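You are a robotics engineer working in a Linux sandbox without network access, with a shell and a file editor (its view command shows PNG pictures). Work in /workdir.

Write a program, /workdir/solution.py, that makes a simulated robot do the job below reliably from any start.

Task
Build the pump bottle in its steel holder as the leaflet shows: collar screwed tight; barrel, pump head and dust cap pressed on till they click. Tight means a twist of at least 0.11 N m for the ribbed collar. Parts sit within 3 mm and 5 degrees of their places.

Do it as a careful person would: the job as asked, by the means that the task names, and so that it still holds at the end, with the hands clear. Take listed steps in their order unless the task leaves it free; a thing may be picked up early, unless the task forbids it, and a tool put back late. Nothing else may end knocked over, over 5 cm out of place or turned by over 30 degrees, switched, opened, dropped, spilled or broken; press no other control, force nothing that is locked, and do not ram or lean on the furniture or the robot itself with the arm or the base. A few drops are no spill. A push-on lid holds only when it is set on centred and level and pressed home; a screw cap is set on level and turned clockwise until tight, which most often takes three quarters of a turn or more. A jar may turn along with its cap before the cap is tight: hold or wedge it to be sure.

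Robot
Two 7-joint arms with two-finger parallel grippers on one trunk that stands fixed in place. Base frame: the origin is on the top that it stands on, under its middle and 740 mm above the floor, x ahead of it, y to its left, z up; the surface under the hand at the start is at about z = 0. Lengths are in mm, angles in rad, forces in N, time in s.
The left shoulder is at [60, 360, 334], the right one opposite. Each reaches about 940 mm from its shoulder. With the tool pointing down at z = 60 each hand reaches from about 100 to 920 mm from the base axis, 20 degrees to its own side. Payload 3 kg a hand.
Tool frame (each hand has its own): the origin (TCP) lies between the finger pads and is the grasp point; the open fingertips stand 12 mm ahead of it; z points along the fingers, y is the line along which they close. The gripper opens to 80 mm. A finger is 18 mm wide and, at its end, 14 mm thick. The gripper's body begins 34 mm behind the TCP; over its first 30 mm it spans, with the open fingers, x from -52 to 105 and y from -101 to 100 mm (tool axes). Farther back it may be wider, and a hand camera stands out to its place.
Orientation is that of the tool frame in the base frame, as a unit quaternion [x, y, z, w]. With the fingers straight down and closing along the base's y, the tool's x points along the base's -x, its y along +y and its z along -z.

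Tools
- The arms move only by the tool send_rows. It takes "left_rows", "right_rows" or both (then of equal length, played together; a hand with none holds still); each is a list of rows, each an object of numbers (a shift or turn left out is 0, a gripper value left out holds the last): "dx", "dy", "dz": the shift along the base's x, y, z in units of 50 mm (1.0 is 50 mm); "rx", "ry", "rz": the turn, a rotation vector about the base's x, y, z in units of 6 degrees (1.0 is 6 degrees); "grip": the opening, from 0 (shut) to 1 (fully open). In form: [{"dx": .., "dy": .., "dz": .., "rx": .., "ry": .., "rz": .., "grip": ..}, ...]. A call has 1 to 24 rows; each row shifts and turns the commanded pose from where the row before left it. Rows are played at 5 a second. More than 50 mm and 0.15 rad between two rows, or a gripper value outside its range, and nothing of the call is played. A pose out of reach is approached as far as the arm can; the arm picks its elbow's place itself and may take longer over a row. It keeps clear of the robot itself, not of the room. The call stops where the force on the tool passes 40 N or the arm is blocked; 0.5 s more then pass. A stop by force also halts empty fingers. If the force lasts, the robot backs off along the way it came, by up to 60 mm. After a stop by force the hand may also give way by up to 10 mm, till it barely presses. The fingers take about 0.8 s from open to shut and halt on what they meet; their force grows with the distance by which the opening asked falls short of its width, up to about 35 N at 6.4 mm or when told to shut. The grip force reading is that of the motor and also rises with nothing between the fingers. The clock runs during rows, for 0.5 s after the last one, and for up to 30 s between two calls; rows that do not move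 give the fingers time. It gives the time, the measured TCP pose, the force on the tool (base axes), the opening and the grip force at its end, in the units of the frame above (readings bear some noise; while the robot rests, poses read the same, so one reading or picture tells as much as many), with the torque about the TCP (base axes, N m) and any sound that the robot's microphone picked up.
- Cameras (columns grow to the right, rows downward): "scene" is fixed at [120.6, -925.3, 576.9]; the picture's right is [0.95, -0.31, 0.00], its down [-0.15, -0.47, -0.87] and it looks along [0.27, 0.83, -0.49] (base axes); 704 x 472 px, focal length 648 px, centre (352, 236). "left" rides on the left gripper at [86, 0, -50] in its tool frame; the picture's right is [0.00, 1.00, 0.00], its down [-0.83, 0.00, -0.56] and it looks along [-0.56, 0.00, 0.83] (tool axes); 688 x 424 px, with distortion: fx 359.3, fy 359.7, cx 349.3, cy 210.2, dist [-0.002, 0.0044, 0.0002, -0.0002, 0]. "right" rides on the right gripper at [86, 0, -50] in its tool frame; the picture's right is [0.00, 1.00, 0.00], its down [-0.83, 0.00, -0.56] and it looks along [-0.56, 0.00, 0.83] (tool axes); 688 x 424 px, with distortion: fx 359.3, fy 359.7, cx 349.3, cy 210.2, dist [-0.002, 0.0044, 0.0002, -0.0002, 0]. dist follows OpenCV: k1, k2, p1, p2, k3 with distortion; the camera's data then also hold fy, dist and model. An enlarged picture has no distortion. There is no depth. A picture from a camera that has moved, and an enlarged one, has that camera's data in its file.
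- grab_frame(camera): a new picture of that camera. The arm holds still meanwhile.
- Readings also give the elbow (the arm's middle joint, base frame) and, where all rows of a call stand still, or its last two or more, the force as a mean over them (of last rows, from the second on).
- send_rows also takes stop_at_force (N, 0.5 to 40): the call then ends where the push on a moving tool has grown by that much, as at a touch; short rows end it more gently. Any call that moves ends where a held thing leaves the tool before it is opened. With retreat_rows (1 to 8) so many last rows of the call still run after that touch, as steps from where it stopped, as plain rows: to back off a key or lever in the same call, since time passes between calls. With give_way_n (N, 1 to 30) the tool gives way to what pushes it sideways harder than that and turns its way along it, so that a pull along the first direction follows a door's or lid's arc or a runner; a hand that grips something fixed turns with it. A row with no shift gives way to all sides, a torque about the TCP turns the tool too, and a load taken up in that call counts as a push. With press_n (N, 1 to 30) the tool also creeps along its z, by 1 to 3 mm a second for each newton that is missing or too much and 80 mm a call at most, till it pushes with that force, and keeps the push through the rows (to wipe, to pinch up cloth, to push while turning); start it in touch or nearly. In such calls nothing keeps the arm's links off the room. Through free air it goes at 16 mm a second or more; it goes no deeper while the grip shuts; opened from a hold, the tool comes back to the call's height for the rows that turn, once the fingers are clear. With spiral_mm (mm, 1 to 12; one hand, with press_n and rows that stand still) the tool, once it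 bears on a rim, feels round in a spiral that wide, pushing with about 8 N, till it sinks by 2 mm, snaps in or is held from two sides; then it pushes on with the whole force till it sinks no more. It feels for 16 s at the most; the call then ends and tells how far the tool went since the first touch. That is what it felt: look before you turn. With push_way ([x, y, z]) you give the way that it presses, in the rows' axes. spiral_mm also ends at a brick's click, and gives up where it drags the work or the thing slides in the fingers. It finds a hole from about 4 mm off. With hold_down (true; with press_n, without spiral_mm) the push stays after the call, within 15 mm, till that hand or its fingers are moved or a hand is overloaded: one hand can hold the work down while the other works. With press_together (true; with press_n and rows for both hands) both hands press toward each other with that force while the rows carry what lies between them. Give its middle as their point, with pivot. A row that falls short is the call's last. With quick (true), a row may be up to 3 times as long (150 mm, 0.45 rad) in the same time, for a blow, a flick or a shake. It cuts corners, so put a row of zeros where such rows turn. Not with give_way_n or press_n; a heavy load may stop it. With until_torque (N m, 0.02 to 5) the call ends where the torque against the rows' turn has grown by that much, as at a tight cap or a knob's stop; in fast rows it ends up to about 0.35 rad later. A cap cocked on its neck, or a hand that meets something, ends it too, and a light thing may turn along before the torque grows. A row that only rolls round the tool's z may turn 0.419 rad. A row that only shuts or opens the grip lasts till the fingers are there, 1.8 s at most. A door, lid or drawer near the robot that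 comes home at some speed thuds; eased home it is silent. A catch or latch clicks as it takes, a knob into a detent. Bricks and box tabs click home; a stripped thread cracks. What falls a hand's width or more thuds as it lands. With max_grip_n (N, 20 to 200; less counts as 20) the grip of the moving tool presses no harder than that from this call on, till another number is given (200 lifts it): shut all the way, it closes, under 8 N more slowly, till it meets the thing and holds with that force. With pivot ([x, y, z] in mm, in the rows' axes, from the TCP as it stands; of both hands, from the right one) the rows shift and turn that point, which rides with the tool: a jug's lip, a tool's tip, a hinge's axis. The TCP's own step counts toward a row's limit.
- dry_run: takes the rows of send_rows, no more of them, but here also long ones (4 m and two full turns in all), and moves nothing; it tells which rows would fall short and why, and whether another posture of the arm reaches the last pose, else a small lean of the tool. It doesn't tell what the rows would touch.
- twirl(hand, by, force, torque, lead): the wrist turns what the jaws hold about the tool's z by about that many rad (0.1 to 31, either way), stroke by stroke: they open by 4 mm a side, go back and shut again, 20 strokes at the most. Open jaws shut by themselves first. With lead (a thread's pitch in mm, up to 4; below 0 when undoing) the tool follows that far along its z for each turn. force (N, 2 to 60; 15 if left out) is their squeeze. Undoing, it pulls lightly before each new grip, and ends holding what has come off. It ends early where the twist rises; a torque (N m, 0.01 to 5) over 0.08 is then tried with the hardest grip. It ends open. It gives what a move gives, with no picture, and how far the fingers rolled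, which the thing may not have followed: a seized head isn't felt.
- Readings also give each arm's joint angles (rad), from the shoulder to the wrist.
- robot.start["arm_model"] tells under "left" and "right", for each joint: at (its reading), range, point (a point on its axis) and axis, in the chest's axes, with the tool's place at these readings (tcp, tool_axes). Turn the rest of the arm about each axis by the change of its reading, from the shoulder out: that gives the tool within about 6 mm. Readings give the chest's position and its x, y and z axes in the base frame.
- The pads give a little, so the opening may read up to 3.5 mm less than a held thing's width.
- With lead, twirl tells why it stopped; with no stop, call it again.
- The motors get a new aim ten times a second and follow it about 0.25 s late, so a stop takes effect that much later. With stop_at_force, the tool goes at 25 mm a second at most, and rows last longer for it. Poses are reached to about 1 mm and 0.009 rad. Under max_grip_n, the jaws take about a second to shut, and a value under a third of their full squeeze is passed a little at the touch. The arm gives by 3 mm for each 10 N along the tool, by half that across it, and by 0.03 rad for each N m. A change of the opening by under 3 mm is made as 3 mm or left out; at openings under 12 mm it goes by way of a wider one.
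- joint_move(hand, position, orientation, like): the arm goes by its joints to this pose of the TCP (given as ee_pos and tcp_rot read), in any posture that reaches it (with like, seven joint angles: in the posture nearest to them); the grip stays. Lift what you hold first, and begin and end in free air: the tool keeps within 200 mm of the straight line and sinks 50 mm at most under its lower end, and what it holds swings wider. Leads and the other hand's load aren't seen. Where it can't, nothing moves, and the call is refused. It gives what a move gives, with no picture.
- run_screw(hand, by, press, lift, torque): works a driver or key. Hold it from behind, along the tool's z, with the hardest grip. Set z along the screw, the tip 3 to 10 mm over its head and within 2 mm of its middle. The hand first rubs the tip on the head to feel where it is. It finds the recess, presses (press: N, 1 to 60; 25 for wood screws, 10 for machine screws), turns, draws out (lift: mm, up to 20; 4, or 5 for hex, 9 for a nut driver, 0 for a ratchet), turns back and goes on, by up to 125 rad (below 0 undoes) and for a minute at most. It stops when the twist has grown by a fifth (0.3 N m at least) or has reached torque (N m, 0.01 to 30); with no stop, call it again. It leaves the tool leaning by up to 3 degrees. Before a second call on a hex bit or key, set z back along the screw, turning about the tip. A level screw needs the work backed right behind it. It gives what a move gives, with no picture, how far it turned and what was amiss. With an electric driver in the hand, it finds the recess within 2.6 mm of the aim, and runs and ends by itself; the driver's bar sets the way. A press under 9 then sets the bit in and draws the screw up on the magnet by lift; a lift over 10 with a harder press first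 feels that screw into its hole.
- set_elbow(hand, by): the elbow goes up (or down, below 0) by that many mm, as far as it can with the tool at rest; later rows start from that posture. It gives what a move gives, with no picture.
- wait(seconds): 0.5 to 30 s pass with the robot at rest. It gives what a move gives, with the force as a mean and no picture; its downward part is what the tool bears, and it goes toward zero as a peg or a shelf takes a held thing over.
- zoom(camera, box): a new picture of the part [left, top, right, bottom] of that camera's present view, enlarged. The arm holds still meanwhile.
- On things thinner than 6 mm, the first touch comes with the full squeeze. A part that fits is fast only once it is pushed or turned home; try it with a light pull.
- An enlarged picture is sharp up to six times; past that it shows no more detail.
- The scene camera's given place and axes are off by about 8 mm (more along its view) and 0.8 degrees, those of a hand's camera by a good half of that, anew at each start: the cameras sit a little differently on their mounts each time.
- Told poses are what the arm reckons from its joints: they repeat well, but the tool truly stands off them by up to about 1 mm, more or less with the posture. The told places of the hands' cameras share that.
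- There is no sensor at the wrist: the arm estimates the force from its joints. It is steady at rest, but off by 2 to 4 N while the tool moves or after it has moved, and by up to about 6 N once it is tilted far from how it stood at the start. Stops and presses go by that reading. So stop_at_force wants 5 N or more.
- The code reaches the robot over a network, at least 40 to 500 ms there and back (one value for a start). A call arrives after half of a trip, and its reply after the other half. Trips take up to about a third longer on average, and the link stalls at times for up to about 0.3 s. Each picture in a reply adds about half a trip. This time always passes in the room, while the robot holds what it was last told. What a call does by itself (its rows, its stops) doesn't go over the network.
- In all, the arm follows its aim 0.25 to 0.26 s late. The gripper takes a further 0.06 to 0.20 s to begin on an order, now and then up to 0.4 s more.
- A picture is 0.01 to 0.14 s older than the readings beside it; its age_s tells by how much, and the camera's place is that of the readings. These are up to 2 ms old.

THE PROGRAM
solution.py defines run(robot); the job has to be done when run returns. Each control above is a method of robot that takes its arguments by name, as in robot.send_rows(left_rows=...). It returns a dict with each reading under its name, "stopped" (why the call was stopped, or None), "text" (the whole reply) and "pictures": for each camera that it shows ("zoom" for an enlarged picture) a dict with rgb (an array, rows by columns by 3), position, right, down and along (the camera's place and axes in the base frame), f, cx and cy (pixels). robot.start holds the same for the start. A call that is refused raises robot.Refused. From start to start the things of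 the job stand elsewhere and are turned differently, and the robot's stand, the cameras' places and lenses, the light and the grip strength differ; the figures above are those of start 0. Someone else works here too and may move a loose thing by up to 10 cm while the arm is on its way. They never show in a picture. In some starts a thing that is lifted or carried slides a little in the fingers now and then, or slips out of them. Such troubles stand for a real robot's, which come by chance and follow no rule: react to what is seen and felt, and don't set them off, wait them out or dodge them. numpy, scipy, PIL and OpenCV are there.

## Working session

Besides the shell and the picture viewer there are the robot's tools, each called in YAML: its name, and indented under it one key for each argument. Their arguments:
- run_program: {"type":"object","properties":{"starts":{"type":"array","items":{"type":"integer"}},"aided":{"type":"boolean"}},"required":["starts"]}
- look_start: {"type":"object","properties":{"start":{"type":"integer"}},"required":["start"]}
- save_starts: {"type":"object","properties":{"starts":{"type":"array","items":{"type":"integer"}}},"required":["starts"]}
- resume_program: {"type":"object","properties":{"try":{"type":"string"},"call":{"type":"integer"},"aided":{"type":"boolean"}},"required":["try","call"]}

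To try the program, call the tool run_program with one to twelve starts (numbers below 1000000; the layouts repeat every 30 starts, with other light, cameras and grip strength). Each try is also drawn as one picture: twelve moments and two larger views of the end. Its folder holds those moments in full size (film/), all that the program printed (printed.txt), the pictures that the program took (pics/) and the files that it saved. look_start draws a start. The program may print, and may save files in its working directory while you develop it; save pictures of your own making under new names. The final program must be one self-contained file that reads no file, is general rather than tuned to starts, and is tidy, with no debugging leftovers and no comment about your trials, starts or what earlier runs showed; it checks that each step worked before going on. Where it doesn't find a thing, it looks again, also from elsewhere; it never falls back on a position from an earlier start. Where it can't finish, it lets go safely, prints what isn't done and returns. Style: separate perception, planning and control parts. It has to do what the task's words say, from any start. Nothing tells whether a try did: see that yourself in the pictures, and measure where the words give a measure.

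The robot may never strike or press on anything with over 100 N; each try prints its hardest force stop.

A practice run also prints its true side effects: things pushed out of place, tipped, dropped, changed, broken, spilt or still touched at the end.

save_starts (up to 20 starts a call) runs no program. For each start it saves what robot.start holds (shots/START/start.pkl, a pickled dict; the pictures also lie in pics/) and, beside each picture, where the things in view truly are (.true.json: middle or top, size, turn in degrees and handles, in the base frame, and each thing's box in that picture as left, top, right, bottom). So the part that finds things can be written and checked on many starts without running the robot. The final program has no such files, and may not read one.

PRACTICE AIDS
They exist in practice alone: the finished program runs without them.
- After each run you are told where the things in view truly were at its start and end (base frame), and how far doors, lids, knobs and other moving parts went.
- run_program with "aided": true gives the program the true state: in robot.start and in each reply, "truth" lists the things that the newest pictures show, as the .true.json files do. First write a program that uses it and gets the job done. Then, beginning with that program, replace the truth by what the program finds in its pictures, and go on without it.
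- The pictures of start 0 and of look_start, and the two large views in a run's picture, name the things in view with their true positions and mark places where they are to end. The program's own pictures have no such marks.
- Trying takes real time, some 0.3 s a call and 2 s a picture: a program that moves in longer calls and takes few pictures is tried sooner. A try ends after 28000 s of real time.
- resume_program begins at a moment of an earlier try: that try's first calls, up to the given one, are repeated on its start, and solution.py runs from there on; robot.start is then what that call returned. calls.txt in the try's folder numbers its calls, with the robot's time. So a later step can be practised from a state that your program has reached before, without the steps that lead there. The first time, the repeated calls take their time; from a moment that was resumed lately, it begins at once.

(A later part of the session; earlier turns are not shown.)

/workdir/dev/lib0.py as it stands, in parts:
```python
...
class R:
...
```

```bash
cd /workdir/runs/004_start0; ls -R . | head -120; cat calls.txt | head; python3 -c "
from PIL import Image
print(Image.open('leaf0.png').size, Image.open('pump_z.png').size, Image.open('pump_s.png').size)"
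```

```text
.:
bottle_foot.pkl
bottle_foot.png
bottle_foot_s.pkl
bottle_foot_s.png
bottle_foot_z.pkl
bottle_foot_z.png
calls.txt
dust_cap.pkl
dust_cap.png
dust_cap_s.pkl
dust_cap_s.png
dust_cap_z.pkl
dust_cap_z.png
film
film.png
frosted_barrel.pkl
frosted_barrel.png
frosted_barrel_s.pkl
frosted_barrel_s.png
frosted_barrel_z.pkl
frosted_barrel_z.png
leaf.pkl
leaf.png
leaf0.pkl
leaf0.png
leaf1.pkl
leaf1.png
leaf2.pkl
leaf2.png
leaf3.pkl
leaf3.png
leaf4.pkl
leaf4.png
leaf5.pkl
leaf5.png
over.pkl
over.png
pics
piston.pkl
piston.png
piston_s.pkl
piston_s.png
piston_z.pkl
piston_z.png
printed.txt
pump.pkl
pump.png
pump_head.pkl
pump_head.png
pump_head_s.pkl
pump_head_s.png
pump_head_z.pkl
pump_head_z.png
pump_s.pkl
pump_s.png
pump_z.pkl
pump_z.png
ribbed_collar.pkl
ribbed_collar.png
ribbed_collar_s.pkl
ribbed_collar_s.png
ribbed_collar_z.pkl
ribbed_collar_z.png
solution.py
steel_bottle_holder.pkl
steel_bottle_holder.png
steel_bottle_holder_s.pkl
steel_bottle_holder_s.png
steel_bottle_holder_z.pkl
steel_bottle_holder_z.png

./film:
00_0s.png
01_5s.png
02_5s.png
03_11s.png
04_11s.png
05_17s.png
06_17s.png
07_23s.png
08_23s.png
09_28s.png
10_28s.png
11_30s.png

./pics:
000_left.json
000_left.png
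000_right.json
000_right.png
000_scene.json
000_scene.png
004_right.json
004_right.png
005_zoom.json
005_zoom.png
006_zoom.json
006_zoom.png
007_zoom.json
007_zoom.png
008_zoom.json
008_zoom.png
009_zoom.json
009_zoom.png
010_zoom.json
010_zoom.png
012_right.json
012_right.png
015_right.json
015_right.png
016_zoom.json
016_zoom.png
018_right.json
018_right.png
019_zoom.json
019_zoom.png
021_right.json
021_right.png
022_zoom.json
1 2.3 s send_rows
2 5.1 s send_rows
3 5.1 s grab_frame
4 5.4 s zoom
5 5.6 s zoom
6 5.8 s zoom
7 6.1 s zoom
8 6.3 s zoom
9 6.5 s zoom
10 9.2 s send_rows
(688, 420) (688, 420) (704, 472)
```

View /workdir/runs/004_start0/leaf.png

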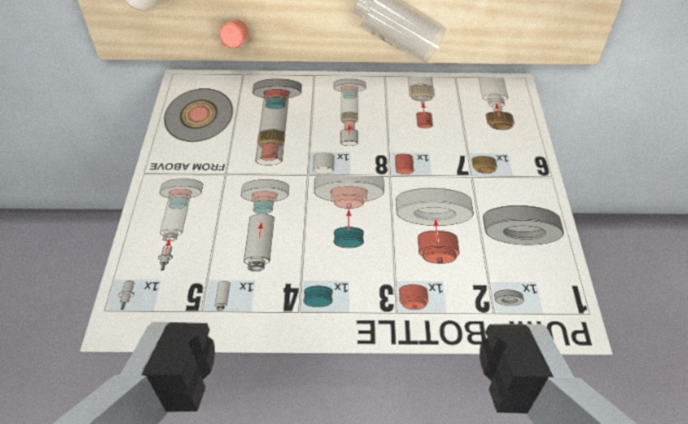

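```bash
cd /workdir/runs/004_start0; cat > /workdir/dev/mont.py <<'E'
import sys
from PIL import Image
def mont(files,out,cols=2,rot=0,scale=1.0):
    ims=[Image.open(f).convert('RGB').rotate(rot) for f in files]
    if scale!=1: ims=[i.resize((int(i.width*scale),int(i.height*scale)),Image.LANCZOS) for i in ims]
    w=max(i.width for i in ims);h=max(i.height for i in ims)
    M=Image.new('RGB',(w*cols,h*((len(ims)+cols-1)//cols)))
    for k,i in enumerate(ims): M.paste(i,((k%cols)*w,(k//cols)*h))
    M.save(out)
if __name__=='__main__':
    mont(sys.argv[5:],sys.argv[1],int(sys.argv[2]),int(sys.argv[3]),float(sys.argv[4]))
E
python3 /workdir/dev/mont.py /tmp/a.png 3 180 1 leaf5.png leaf4.png leaf3.png leaf2.png leaf1.png leaf0.png
python3 /workdir/dev/mont.py /tmp/b.png 3 180 1 *_z.png over.png
python3 /workdir/dev/mont.py /tmp/c.png 3 0 0.9 *_s.png
```

```text
(no output)
```

View /tmp/a.png

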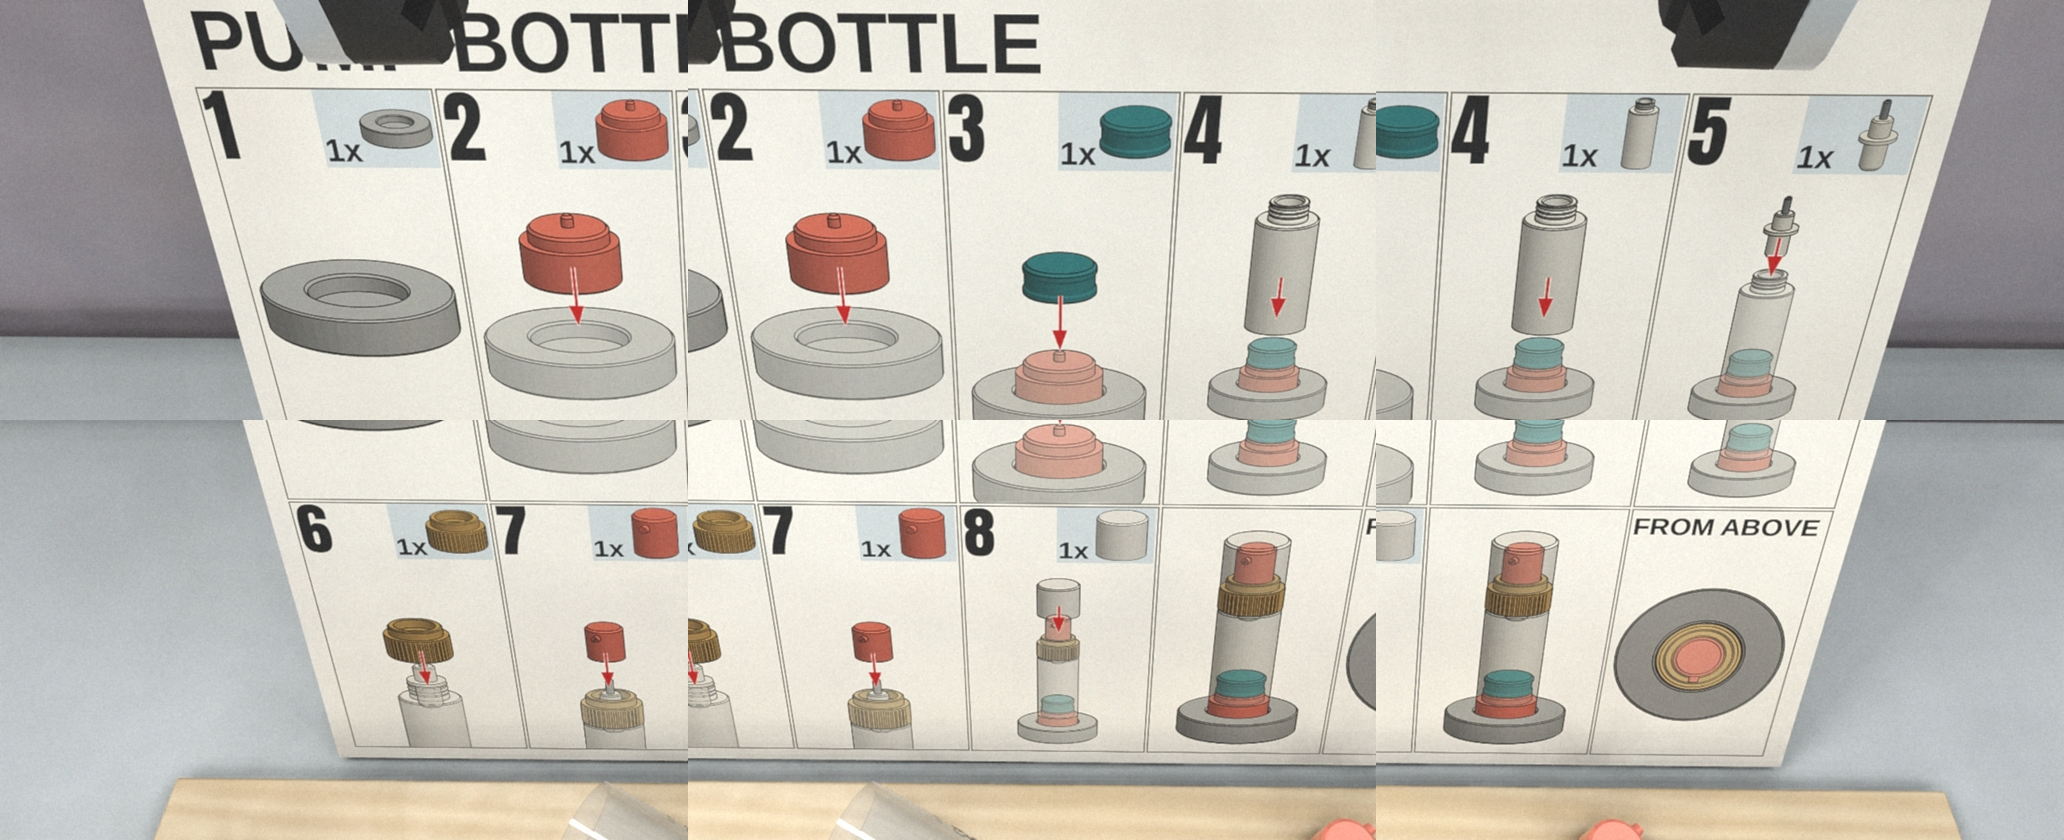

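View /tmp/b.png

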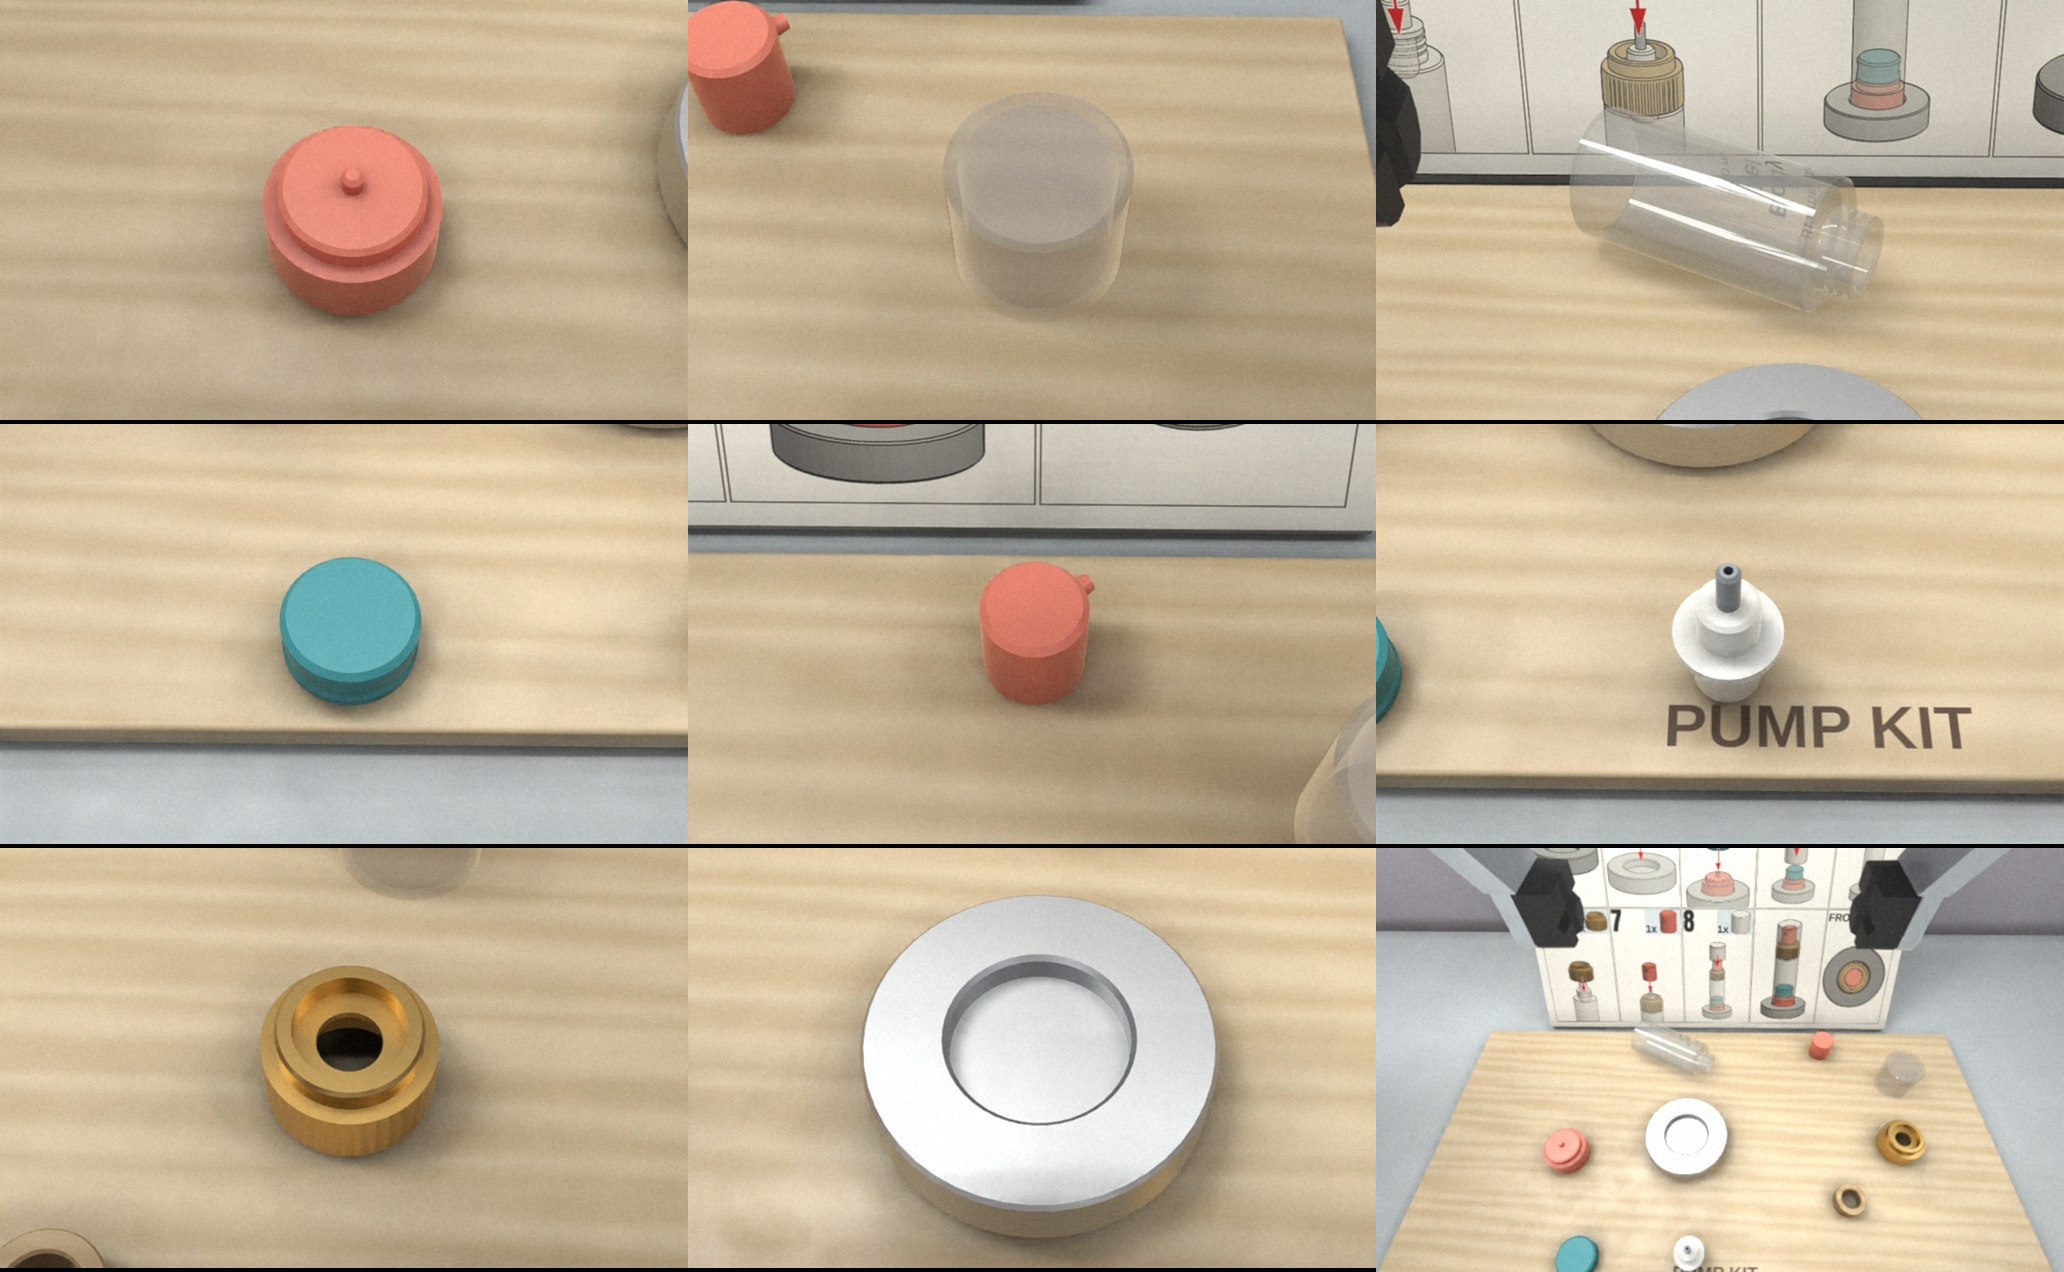

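View /tmp/c.png

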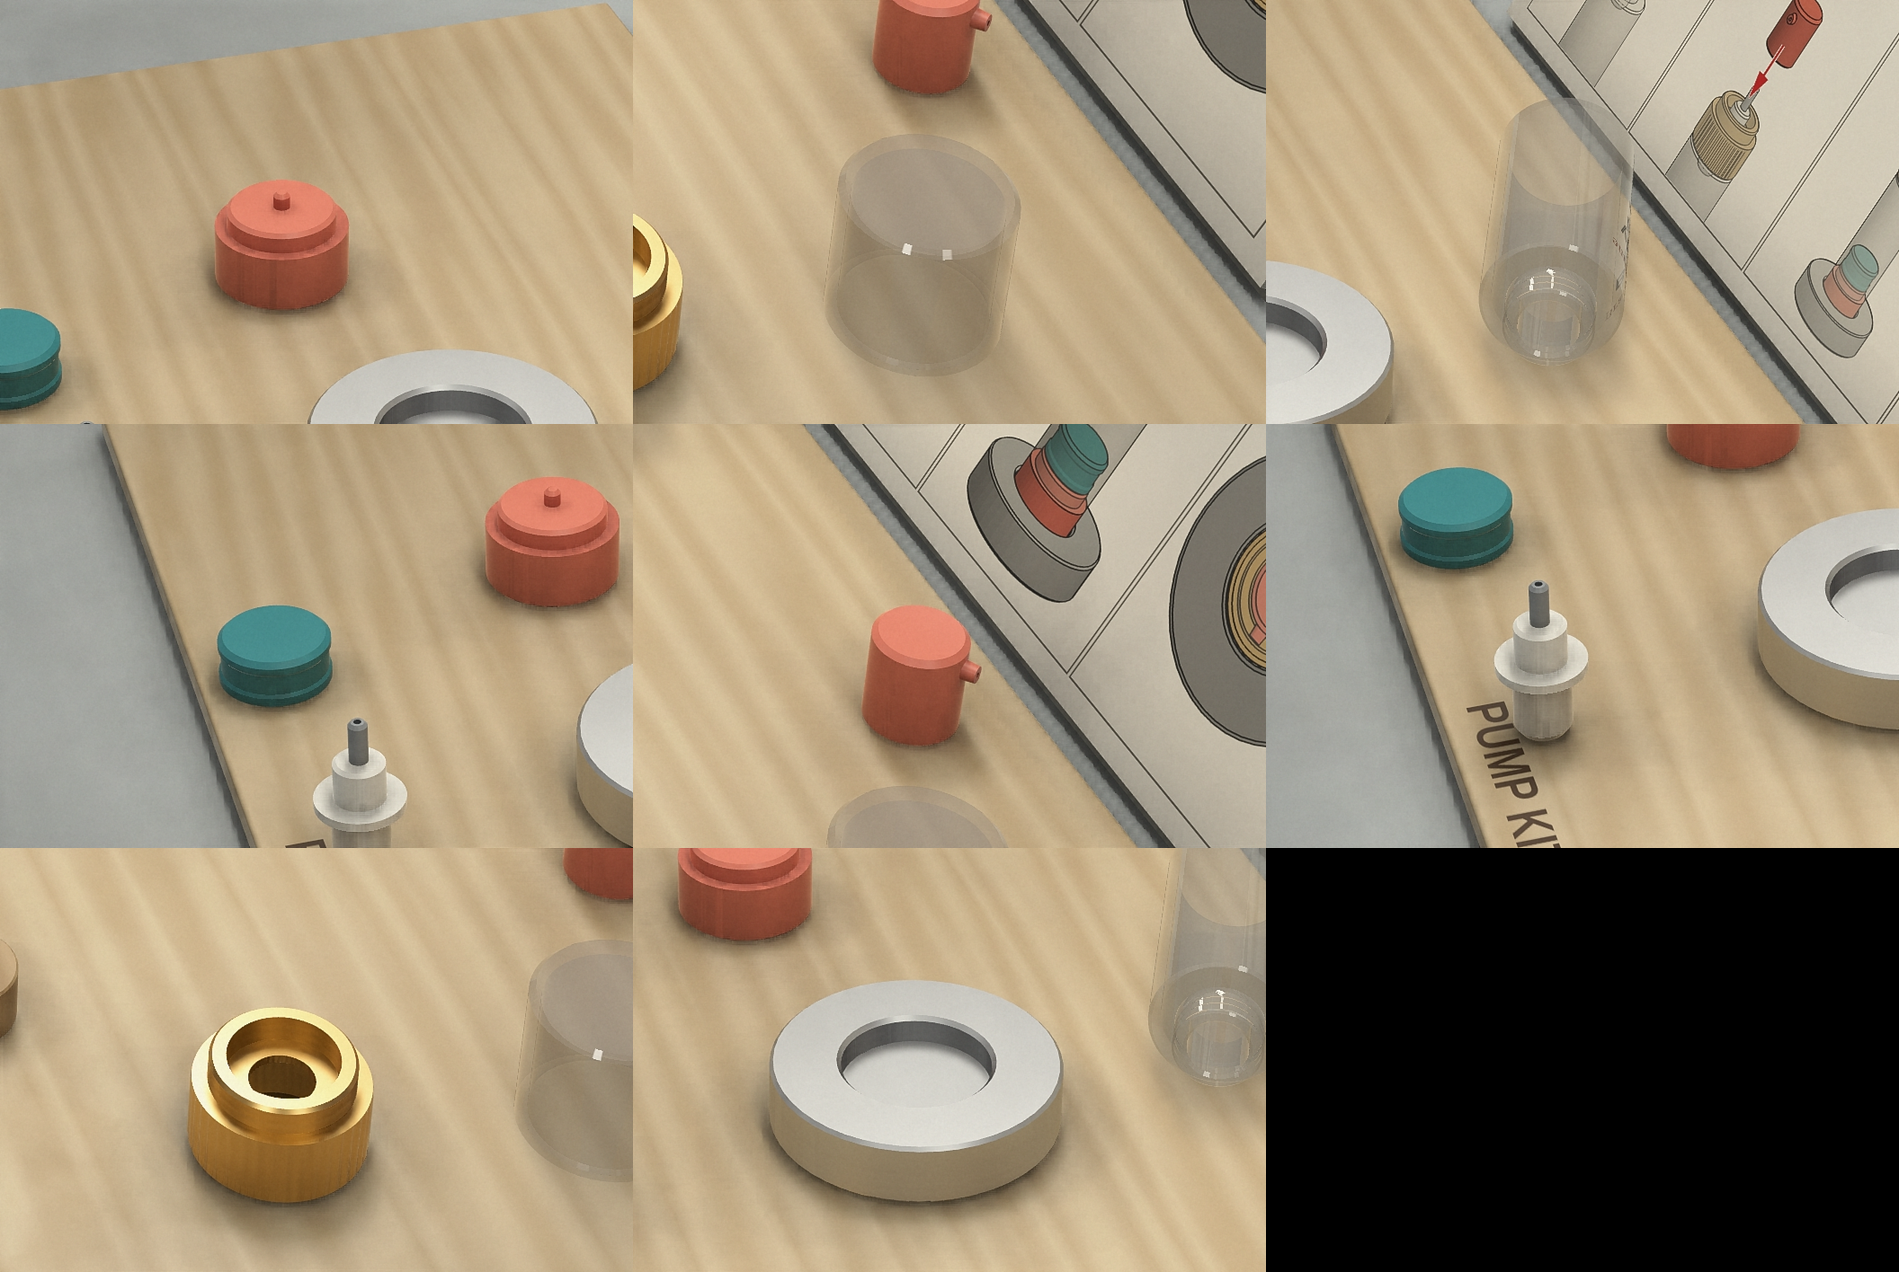

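```bash
cd /workdir; python3 - <<'E'
import pickle,json,numpy as np
from PIL import Image
for part in range(2):
  M=Image.new('RGB',(5*400,3*330))
  for k in range(15):
    s=part*15+k
    d=pickle.load(open(f'shots/{s}/start.pkl','rb'))
    im=Image.fromarray(d['pictures']['scene']['rgb'])
    T=json.load(open(f'shots/{s}/pics/000_scene.true.json'))['things']
    b=np.array([t['box'] for t in T if 'leaflet' not in t['name'] and 'board' not in t['name']])
    x0,y0,x1,y1=b[:,0].min()-20,b[:,1].min()-20,b[:,2].max()+20,b[:,3].max()+20
    w=max(x1-x0,(y1-y0)*400/330); cx,cy=(x0+x1)/2,(y0+y1)/2
    M.paste(im.crop((int(cx-w/2),int(cy-w*330/800),int(cx+w/2),int(cy+w*330/800))).resize((400,330),Image.LANCZOS),((k%5)*400,(k//5)*330))
  M.save(f'/tmp/s{part}.png')
E
```

```text
(no output)
```

View /tmp/s0.png

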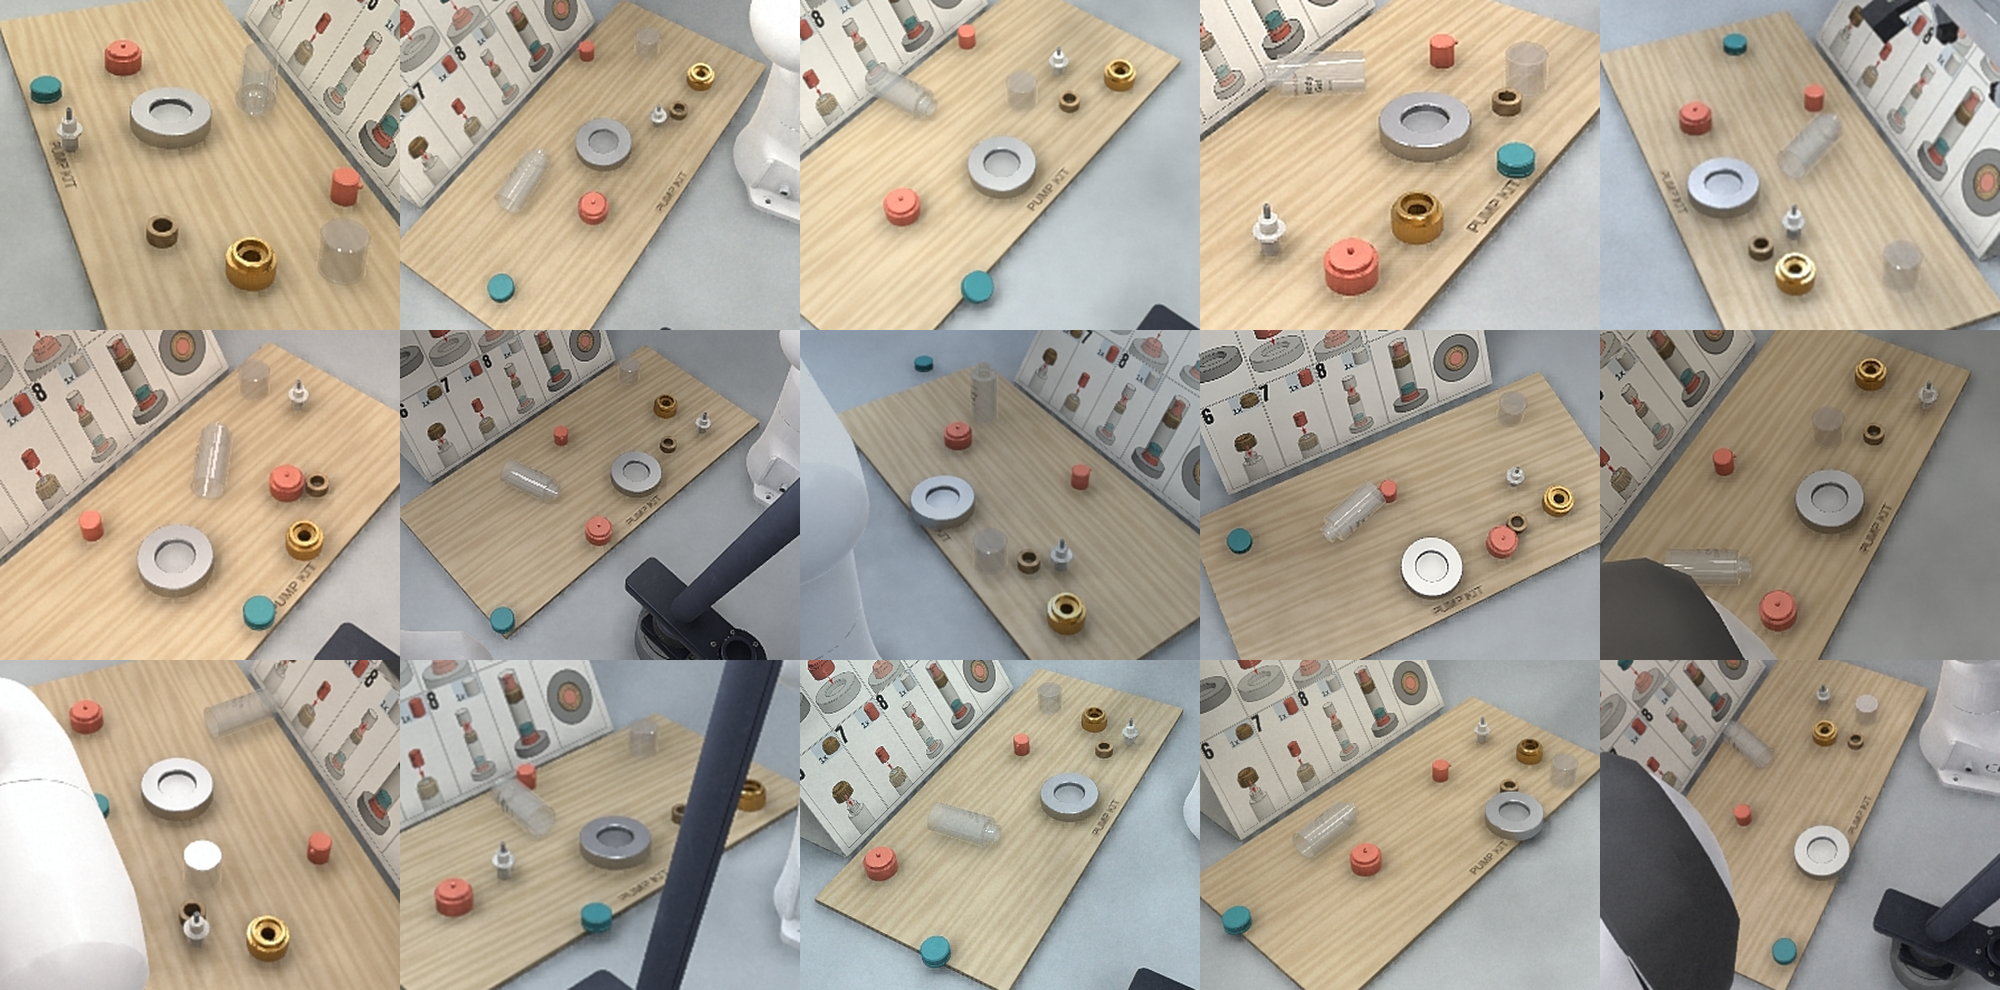

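View /tmp/s1.png

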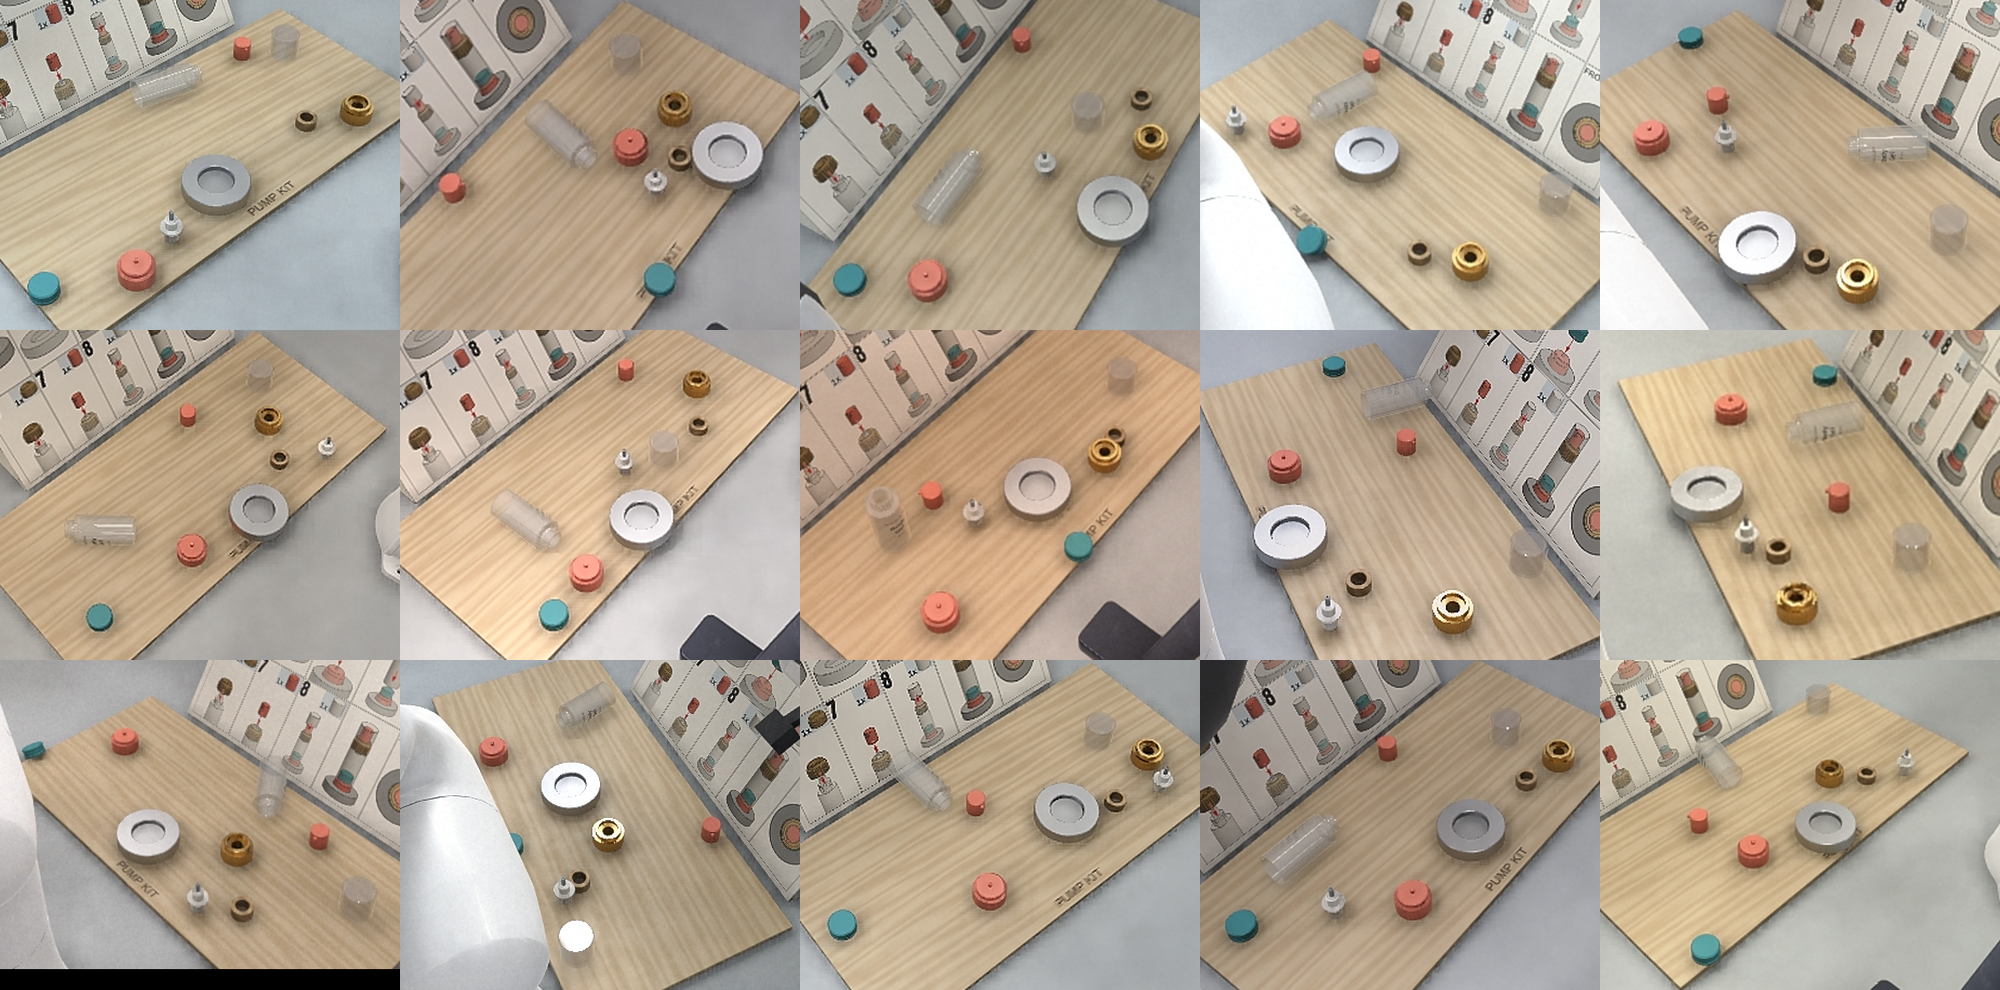

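```bash
cd /workdir; python3 - <<'E'
import pickle,glob,numpy as np
from scipy.spatial.transform import Rotation as Rot
np.set_printoptions(precision=3,suppress=True,linewidth=200)
o=pickle.load(open('runs/004_start0/pump_z.pkl','rb'))
print({k:(v if k not in('pictures','truth') else '') for k,v in o.items()}); print({k:v for k,v in o['pictures']['zoom'].items() if k!='rgb'})
o=pickle.load(open('runs/004_start0/pump.pkl','rb'))
print({k:(v if k not in('pictures','truth') else '') for k,v in o.items()}); print({k:v for k,v in o['pictures']['right'].items() if k!='rgb'})
for s in range(30):
    d=pickle.load(open(f'shots/{s}/start.pkl','rb'))
    out=[]
    for h in('left','right'):
        p=d['pictures'][h]; R=Rot.from_quat(d[h+'_tcp_rot']).as_matrix()
        out+= [R.T@(p['position']-d[h+'_ee_pos']),R.T@p['along'],p['f'],p['cx'],p['cy'],p['rgb'].shape[:2]]
    print(s,*out,p.get('dist'))
E
```

```text
{'stopped': None, 'text': '2.81 times; it has an f, cx and cy of its own', '2.81 times; it has an f, cx and cy of its own': '', 'truth': '', 'pictures': ''}
{'position': array([ 171.7, -199.8,  220.9]), 'right': array([ 0.001,  1.   , -0.001]), 'down': array([0.828, 0.   , 0.561]), 'along': array([ 0.561, -0.001, -0.828]), 'f': 1008.0, 'cx': 339.0, 'cy': 300.5, 'age_s': 0.03}
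{'stopped': None, 'text': 'taken', 'taken': '', 'truth': '', 'pictures': ''}
{'position': array([ 171.7, -199.9,  220.8]), 'right': array([ 0.   ,  1.   , -0.001]), 'down': array([0.827, 0.   , 0.562]), 'along': array([ 0.562, -0.001, -0.827]), 'f': 359.3, 'cx': 349.3, 'cy': 210.2, 'fy': 359.7, 'dist': array([-0.002,  0.004,  0.   , -0.   ,  0.   ]), 'model': 'radial', 'age_s': 0.047}
0 [ 85.8  -0.5 -49.7] [-0.561 -0.001  0.827] 359.3 349.3 210.2 (424, 688) [ 86.   -0.7 -51.5] [-0.562 -0.001  0.827] 359.3 349.3 210.2 (424, 688) [-0.002  0.004  0.    -0.     0.   ]
1 [ 86.5   0.  -49.7] [-0.562 -0.001  0.827] 359.3 349.3 210.2 (424, 688) [ 86.898   0.423 -51.475] [-0.562  0.001  0.827] 359.3 349.3 210.2 (424, 688) [-0.002  0.004  0.    -0.     0.   ]
2 [ 86.4   0.4 -49.7] [-0.562  0.001  0.827] 359.3 349.3 210.2 (424, 688) [ 86.2   0.5 -51.3] [-0.562  0.002  0.827] 359.3 349.3 210.2 (424, 688) [-0.002  0.004  0.    -0.     0.   ]
3 [ 85.899   0.372 -49.3  ] [-0.562 -0.002  0.827] 359.3 349.3 210.2 (424, 688) [ 85.099   0.667 -51.501] [-0.564 -0.002  0.826] 359.3 349.3 210.2 (424, 688) [-0.002  0.004  0.    -0.     0.   ]
4 [ 88.9  -0.4 -47.2] [-0.562  0.     0.827] 359.3 349.3 210.2 (424, 688) [ 86.699  -0.573 -51.2  ] [-0.562  0.001  0.827] 359.3 349.3 210.2 (424, 688) [-0.002  0.004  0.    -0.     0.   ]
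5 [ 86.199  -0.372 -49.6  ] [-0.562  0.002  0.827] 359.3 349.3 210.2 (424, 688) [ 89.   -0.2 -49.8] [-0.561  0.002  0.828] 359.3 349.3 210.2 (424, 688) [-0.002  0.004  0.    -0.     0.   ]
6 [ 86.3   0.  -49.9] [-0.562 -0.001  0.827] 359.3 349.3 210.2 (424, 688) [ 86.799   0.574 -51.4  ] [-0.562 -0.001  0.827] 359.3 349.3 210.2 (424, 688) [-0.002  0.004  0.    -0.     0.   ]
7 [ 85.5     0.271 -49.   ] [-0.563 -0.001  0.827] 359.3 349.3 210.2 (424, 688) [ 85.1  -0.6 -51.3] [-0.563 -0.     0.827] 359.3 349.3 210.2 (424, 688) [-0.002  0.004  0.    -0.     0.   ]
8 [ 86.098  -0.5   -49.128] [-0.562  0.001  0.827] 359.3 349.3 210.2 (424, 688) [ 86.9  -1.2 -51.4] [-0.563  0.     0.826] 359.3 349.3 210.2 (424, 688) [-0.002  0.004  0.    -0.     0.   ]
9 [ 86.2  -0.5 -49.6] [-0.562 -0.     0.827] 359.3 349.3 210.2 (424, 688) [ 86.8  -1.  -51.5] [-0.561 -0.     0.828] 359.3 349.3 210.2 (424, 688) [-0.002  0.004  0.    -0.     0.   ]
10 [ 86.502  -0.725 -49.198] [-0.563  0.     0.827] 359.3 349.3 210.2 (424, 688) [ 87.301  -0.525 -51.5  ] [-0.562 -0.001  0.827] 359.3 349.3 210.2 (424, 688) [-0.002  0.004  0.    -0.     0.   ]
11 [ 86.4    -0.127 -49.7  ] [-0.562  0.001  0.827] 359.3 349.3 210.2 (424, 688) [ 87.404  -0.151 -51.325] [-0.563  0.001  0.827] 359.3 349.3 210.2 (424, 688) [-0.002  0.004  0.    -0.     0.   ]
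12 [ 86.699   0.073 -49.627] [-0.564 -0.     0.826] 359.3 349.3 210.2 (424, 688) [ 86.104   0.83  -51.126] [-0.563  0.     0.826] 359.3 349.3 210.2 (424, 688) [-0.002  0.004  0.    -0.     0.   ]
13 [ 85.7   0.2 -49.4] [-0.562 -0.002  0.827] 359.3 349.3 210.2 (424, 688) [ 85.    0.  -51.3] [-0.562 -0.001  0.827] 359.3 349.3 210.2 (424, 688) [-0.002  0.004  0.    -0.     0.   ]
14 [ 85.701  -0.429 -49.5  ] [-0.561 -0.001  0.828] 359.3 349.3 210.2 (424, 688) [ 86.703  -1.3   -51.527] [-0.561 -0.     0.828] 359.3 349.3 210.2 (424, 688) [-0.002  0.004  0.    -0.     0.   ]
15 [ 86.199   0.672 -49.5  ] [-0.564 -0.     0.826] 359.3 349.3 210.2 (424, 688) [ 85.601   0.429 -51.1  ] [-0.563  0.001  0.827] 359.3 349.3 210.2 (424, 688) [-0.002  0.004  0.    -0.     0.   ]
16 [ 86.701   0.475 -49.274] [-0.562  0.003  0.827] 359.3 349.3 210.2 (424, 688) [ 86.401   1.273 -51.727] [-0.563  0.003  0.826] 359.3 349.3 210.2 (424, 688) [-0.002  0.004  0.    -0.     0.   ]
17 [ 86.6  -0.4 -49.4] [-0.562 -0.     0.827] 359.3 349.3 210.2 (424, 688) [ 87.003  -0.297 -51.427] [-0.562 -0.002  0.827] 359.3 349.3 210.2 (424, 688) [-0.002  0.004  0.    -0.     0.   ]
18 [ 86.199  -0.373 -49.601] [-0.562 -0.001  0.827] 359.3 349.3 210.2 (424, 688) [ 86.602  -0.827 -51.4  ] [-0.562 -0.     0.827] 359.3 349.3 210.2 (424, 688) [-0.002  0.004  0.    -0.     0.   ]
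19 [ 86.8  -0.6 -49.5] [-0.562  0.     0.827] 359.3 349.3 210.2 (424, 688) [ 86.801  -0.226 -51.1  ] [-0.563 -0.001  0.827] 359.3 349.3 210.2 (424, 688) [-0.002  0.004  0.    -0.     0.   ]
20 [ 87.    0.2 -49.1] [-0.564  0.001  0.826] 359.3 349.3 210.2 (424, 688) [ 86.497   1.373 -51.9  ] [-0.563  0.001  0.826] 359.3 349.3 210.2 (424, 688) [-0.002  0.004  0.    -0.     0.   ]
21 [ 86.5     0.173 -49.5  ] [-0.563 -0.001  0.827] 359.3 349.3 210.2 (424, 688) [ 86.8   1.  -51.5] [-0.563  0.     0.827] 359.3 349.3 210.2 (424, 688) [-0.002  0.004  0.    -0.     0.   ]
22 [ 85.8   0.2 -49.8] [-0.563  0.     0.827] 359.3 349.3 210.2 (424, 688) [ 85.6  -0.4 -51. ] [-0.563 -0.     0.827] 359.3 349.3 210.2 (424, 688) [-0.002  0.004  0.    -0.     0.   ]
23 [ 85.3    -0.399 -49.299] [-0.563  0.002  0.827] 359.3 349.3 210.2 (424, 688) [ 85.196  -1.1   -51.87 ] [-0.562  0.     0.827] 359.3 349.3 210.2 (424, 688) [-0.002  0.004  0.    -0.     0.   ]
24 [ 86.2  -0.5 -49.4] [-0.562  0.     0.827] 359.3 349.3 210.2 (424, 688) [ 86.9  -0.9 -51.3] [-0.561  0.001  0.828] 359.3 349.3 210.2 (424, 688) [-0.002  0.004  0.    -0.     0.   ]
25 [ 86.8   0.  -49.7] [-0.562 -0.     0.827] 359.3 349.3 210.2 (424, 688) [ 86.802   0.802 -51.125] [-0.563 -0.001  0.827] 359.3 349.3 210.2 (424, 688) [-0.002  0.004  0.    -0.     0.   ]
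26 [ 85.9  -0.4 -49.2] [-0.562 -0.001  0.827] 359.3 349.3 210.2 (424, 688) [ 85.901  -1.172 -51.428] [-0.562 -0.     0.827] 359.3 349.3 210.2 (424, 688) [-0.002  0.004  0.    -0.     0.   ]
27 [ 86.599   0.6   -49.227] [-0.564  0.001  0.826] 359.3 349.3 210.2 (424, 688) [ 85.703   1.329 -51.4  ] [-0.564  0.001  0.826] 359.3 349.3 210.2 (424, 688) [-0.002  0.004  0.    -0.     0.   ]
28 [ 85.5  -0.2 -49.6] [-0.563 -0.     0.827] 359.3 349.3 210.2 (424, 688) [ 85.7  -0.9 -51.4] [-0.562  0.     0.827] 359.3 349.3 210.2 (424, 688) [-0.002  0.004  0.    -0.     0.   ]
29 [ 85.7    -0.129 -49.3  ] [-0.562 -0.001  0.827] 359.3 349.3 210.2 (424, 688) [ 85.401  -0.371 -50.829] [-0.563  0.     0.826] 359.3 349.3 210.2 (424, 688) [-0.002  0.004  0.    -0.     0.   ]
```

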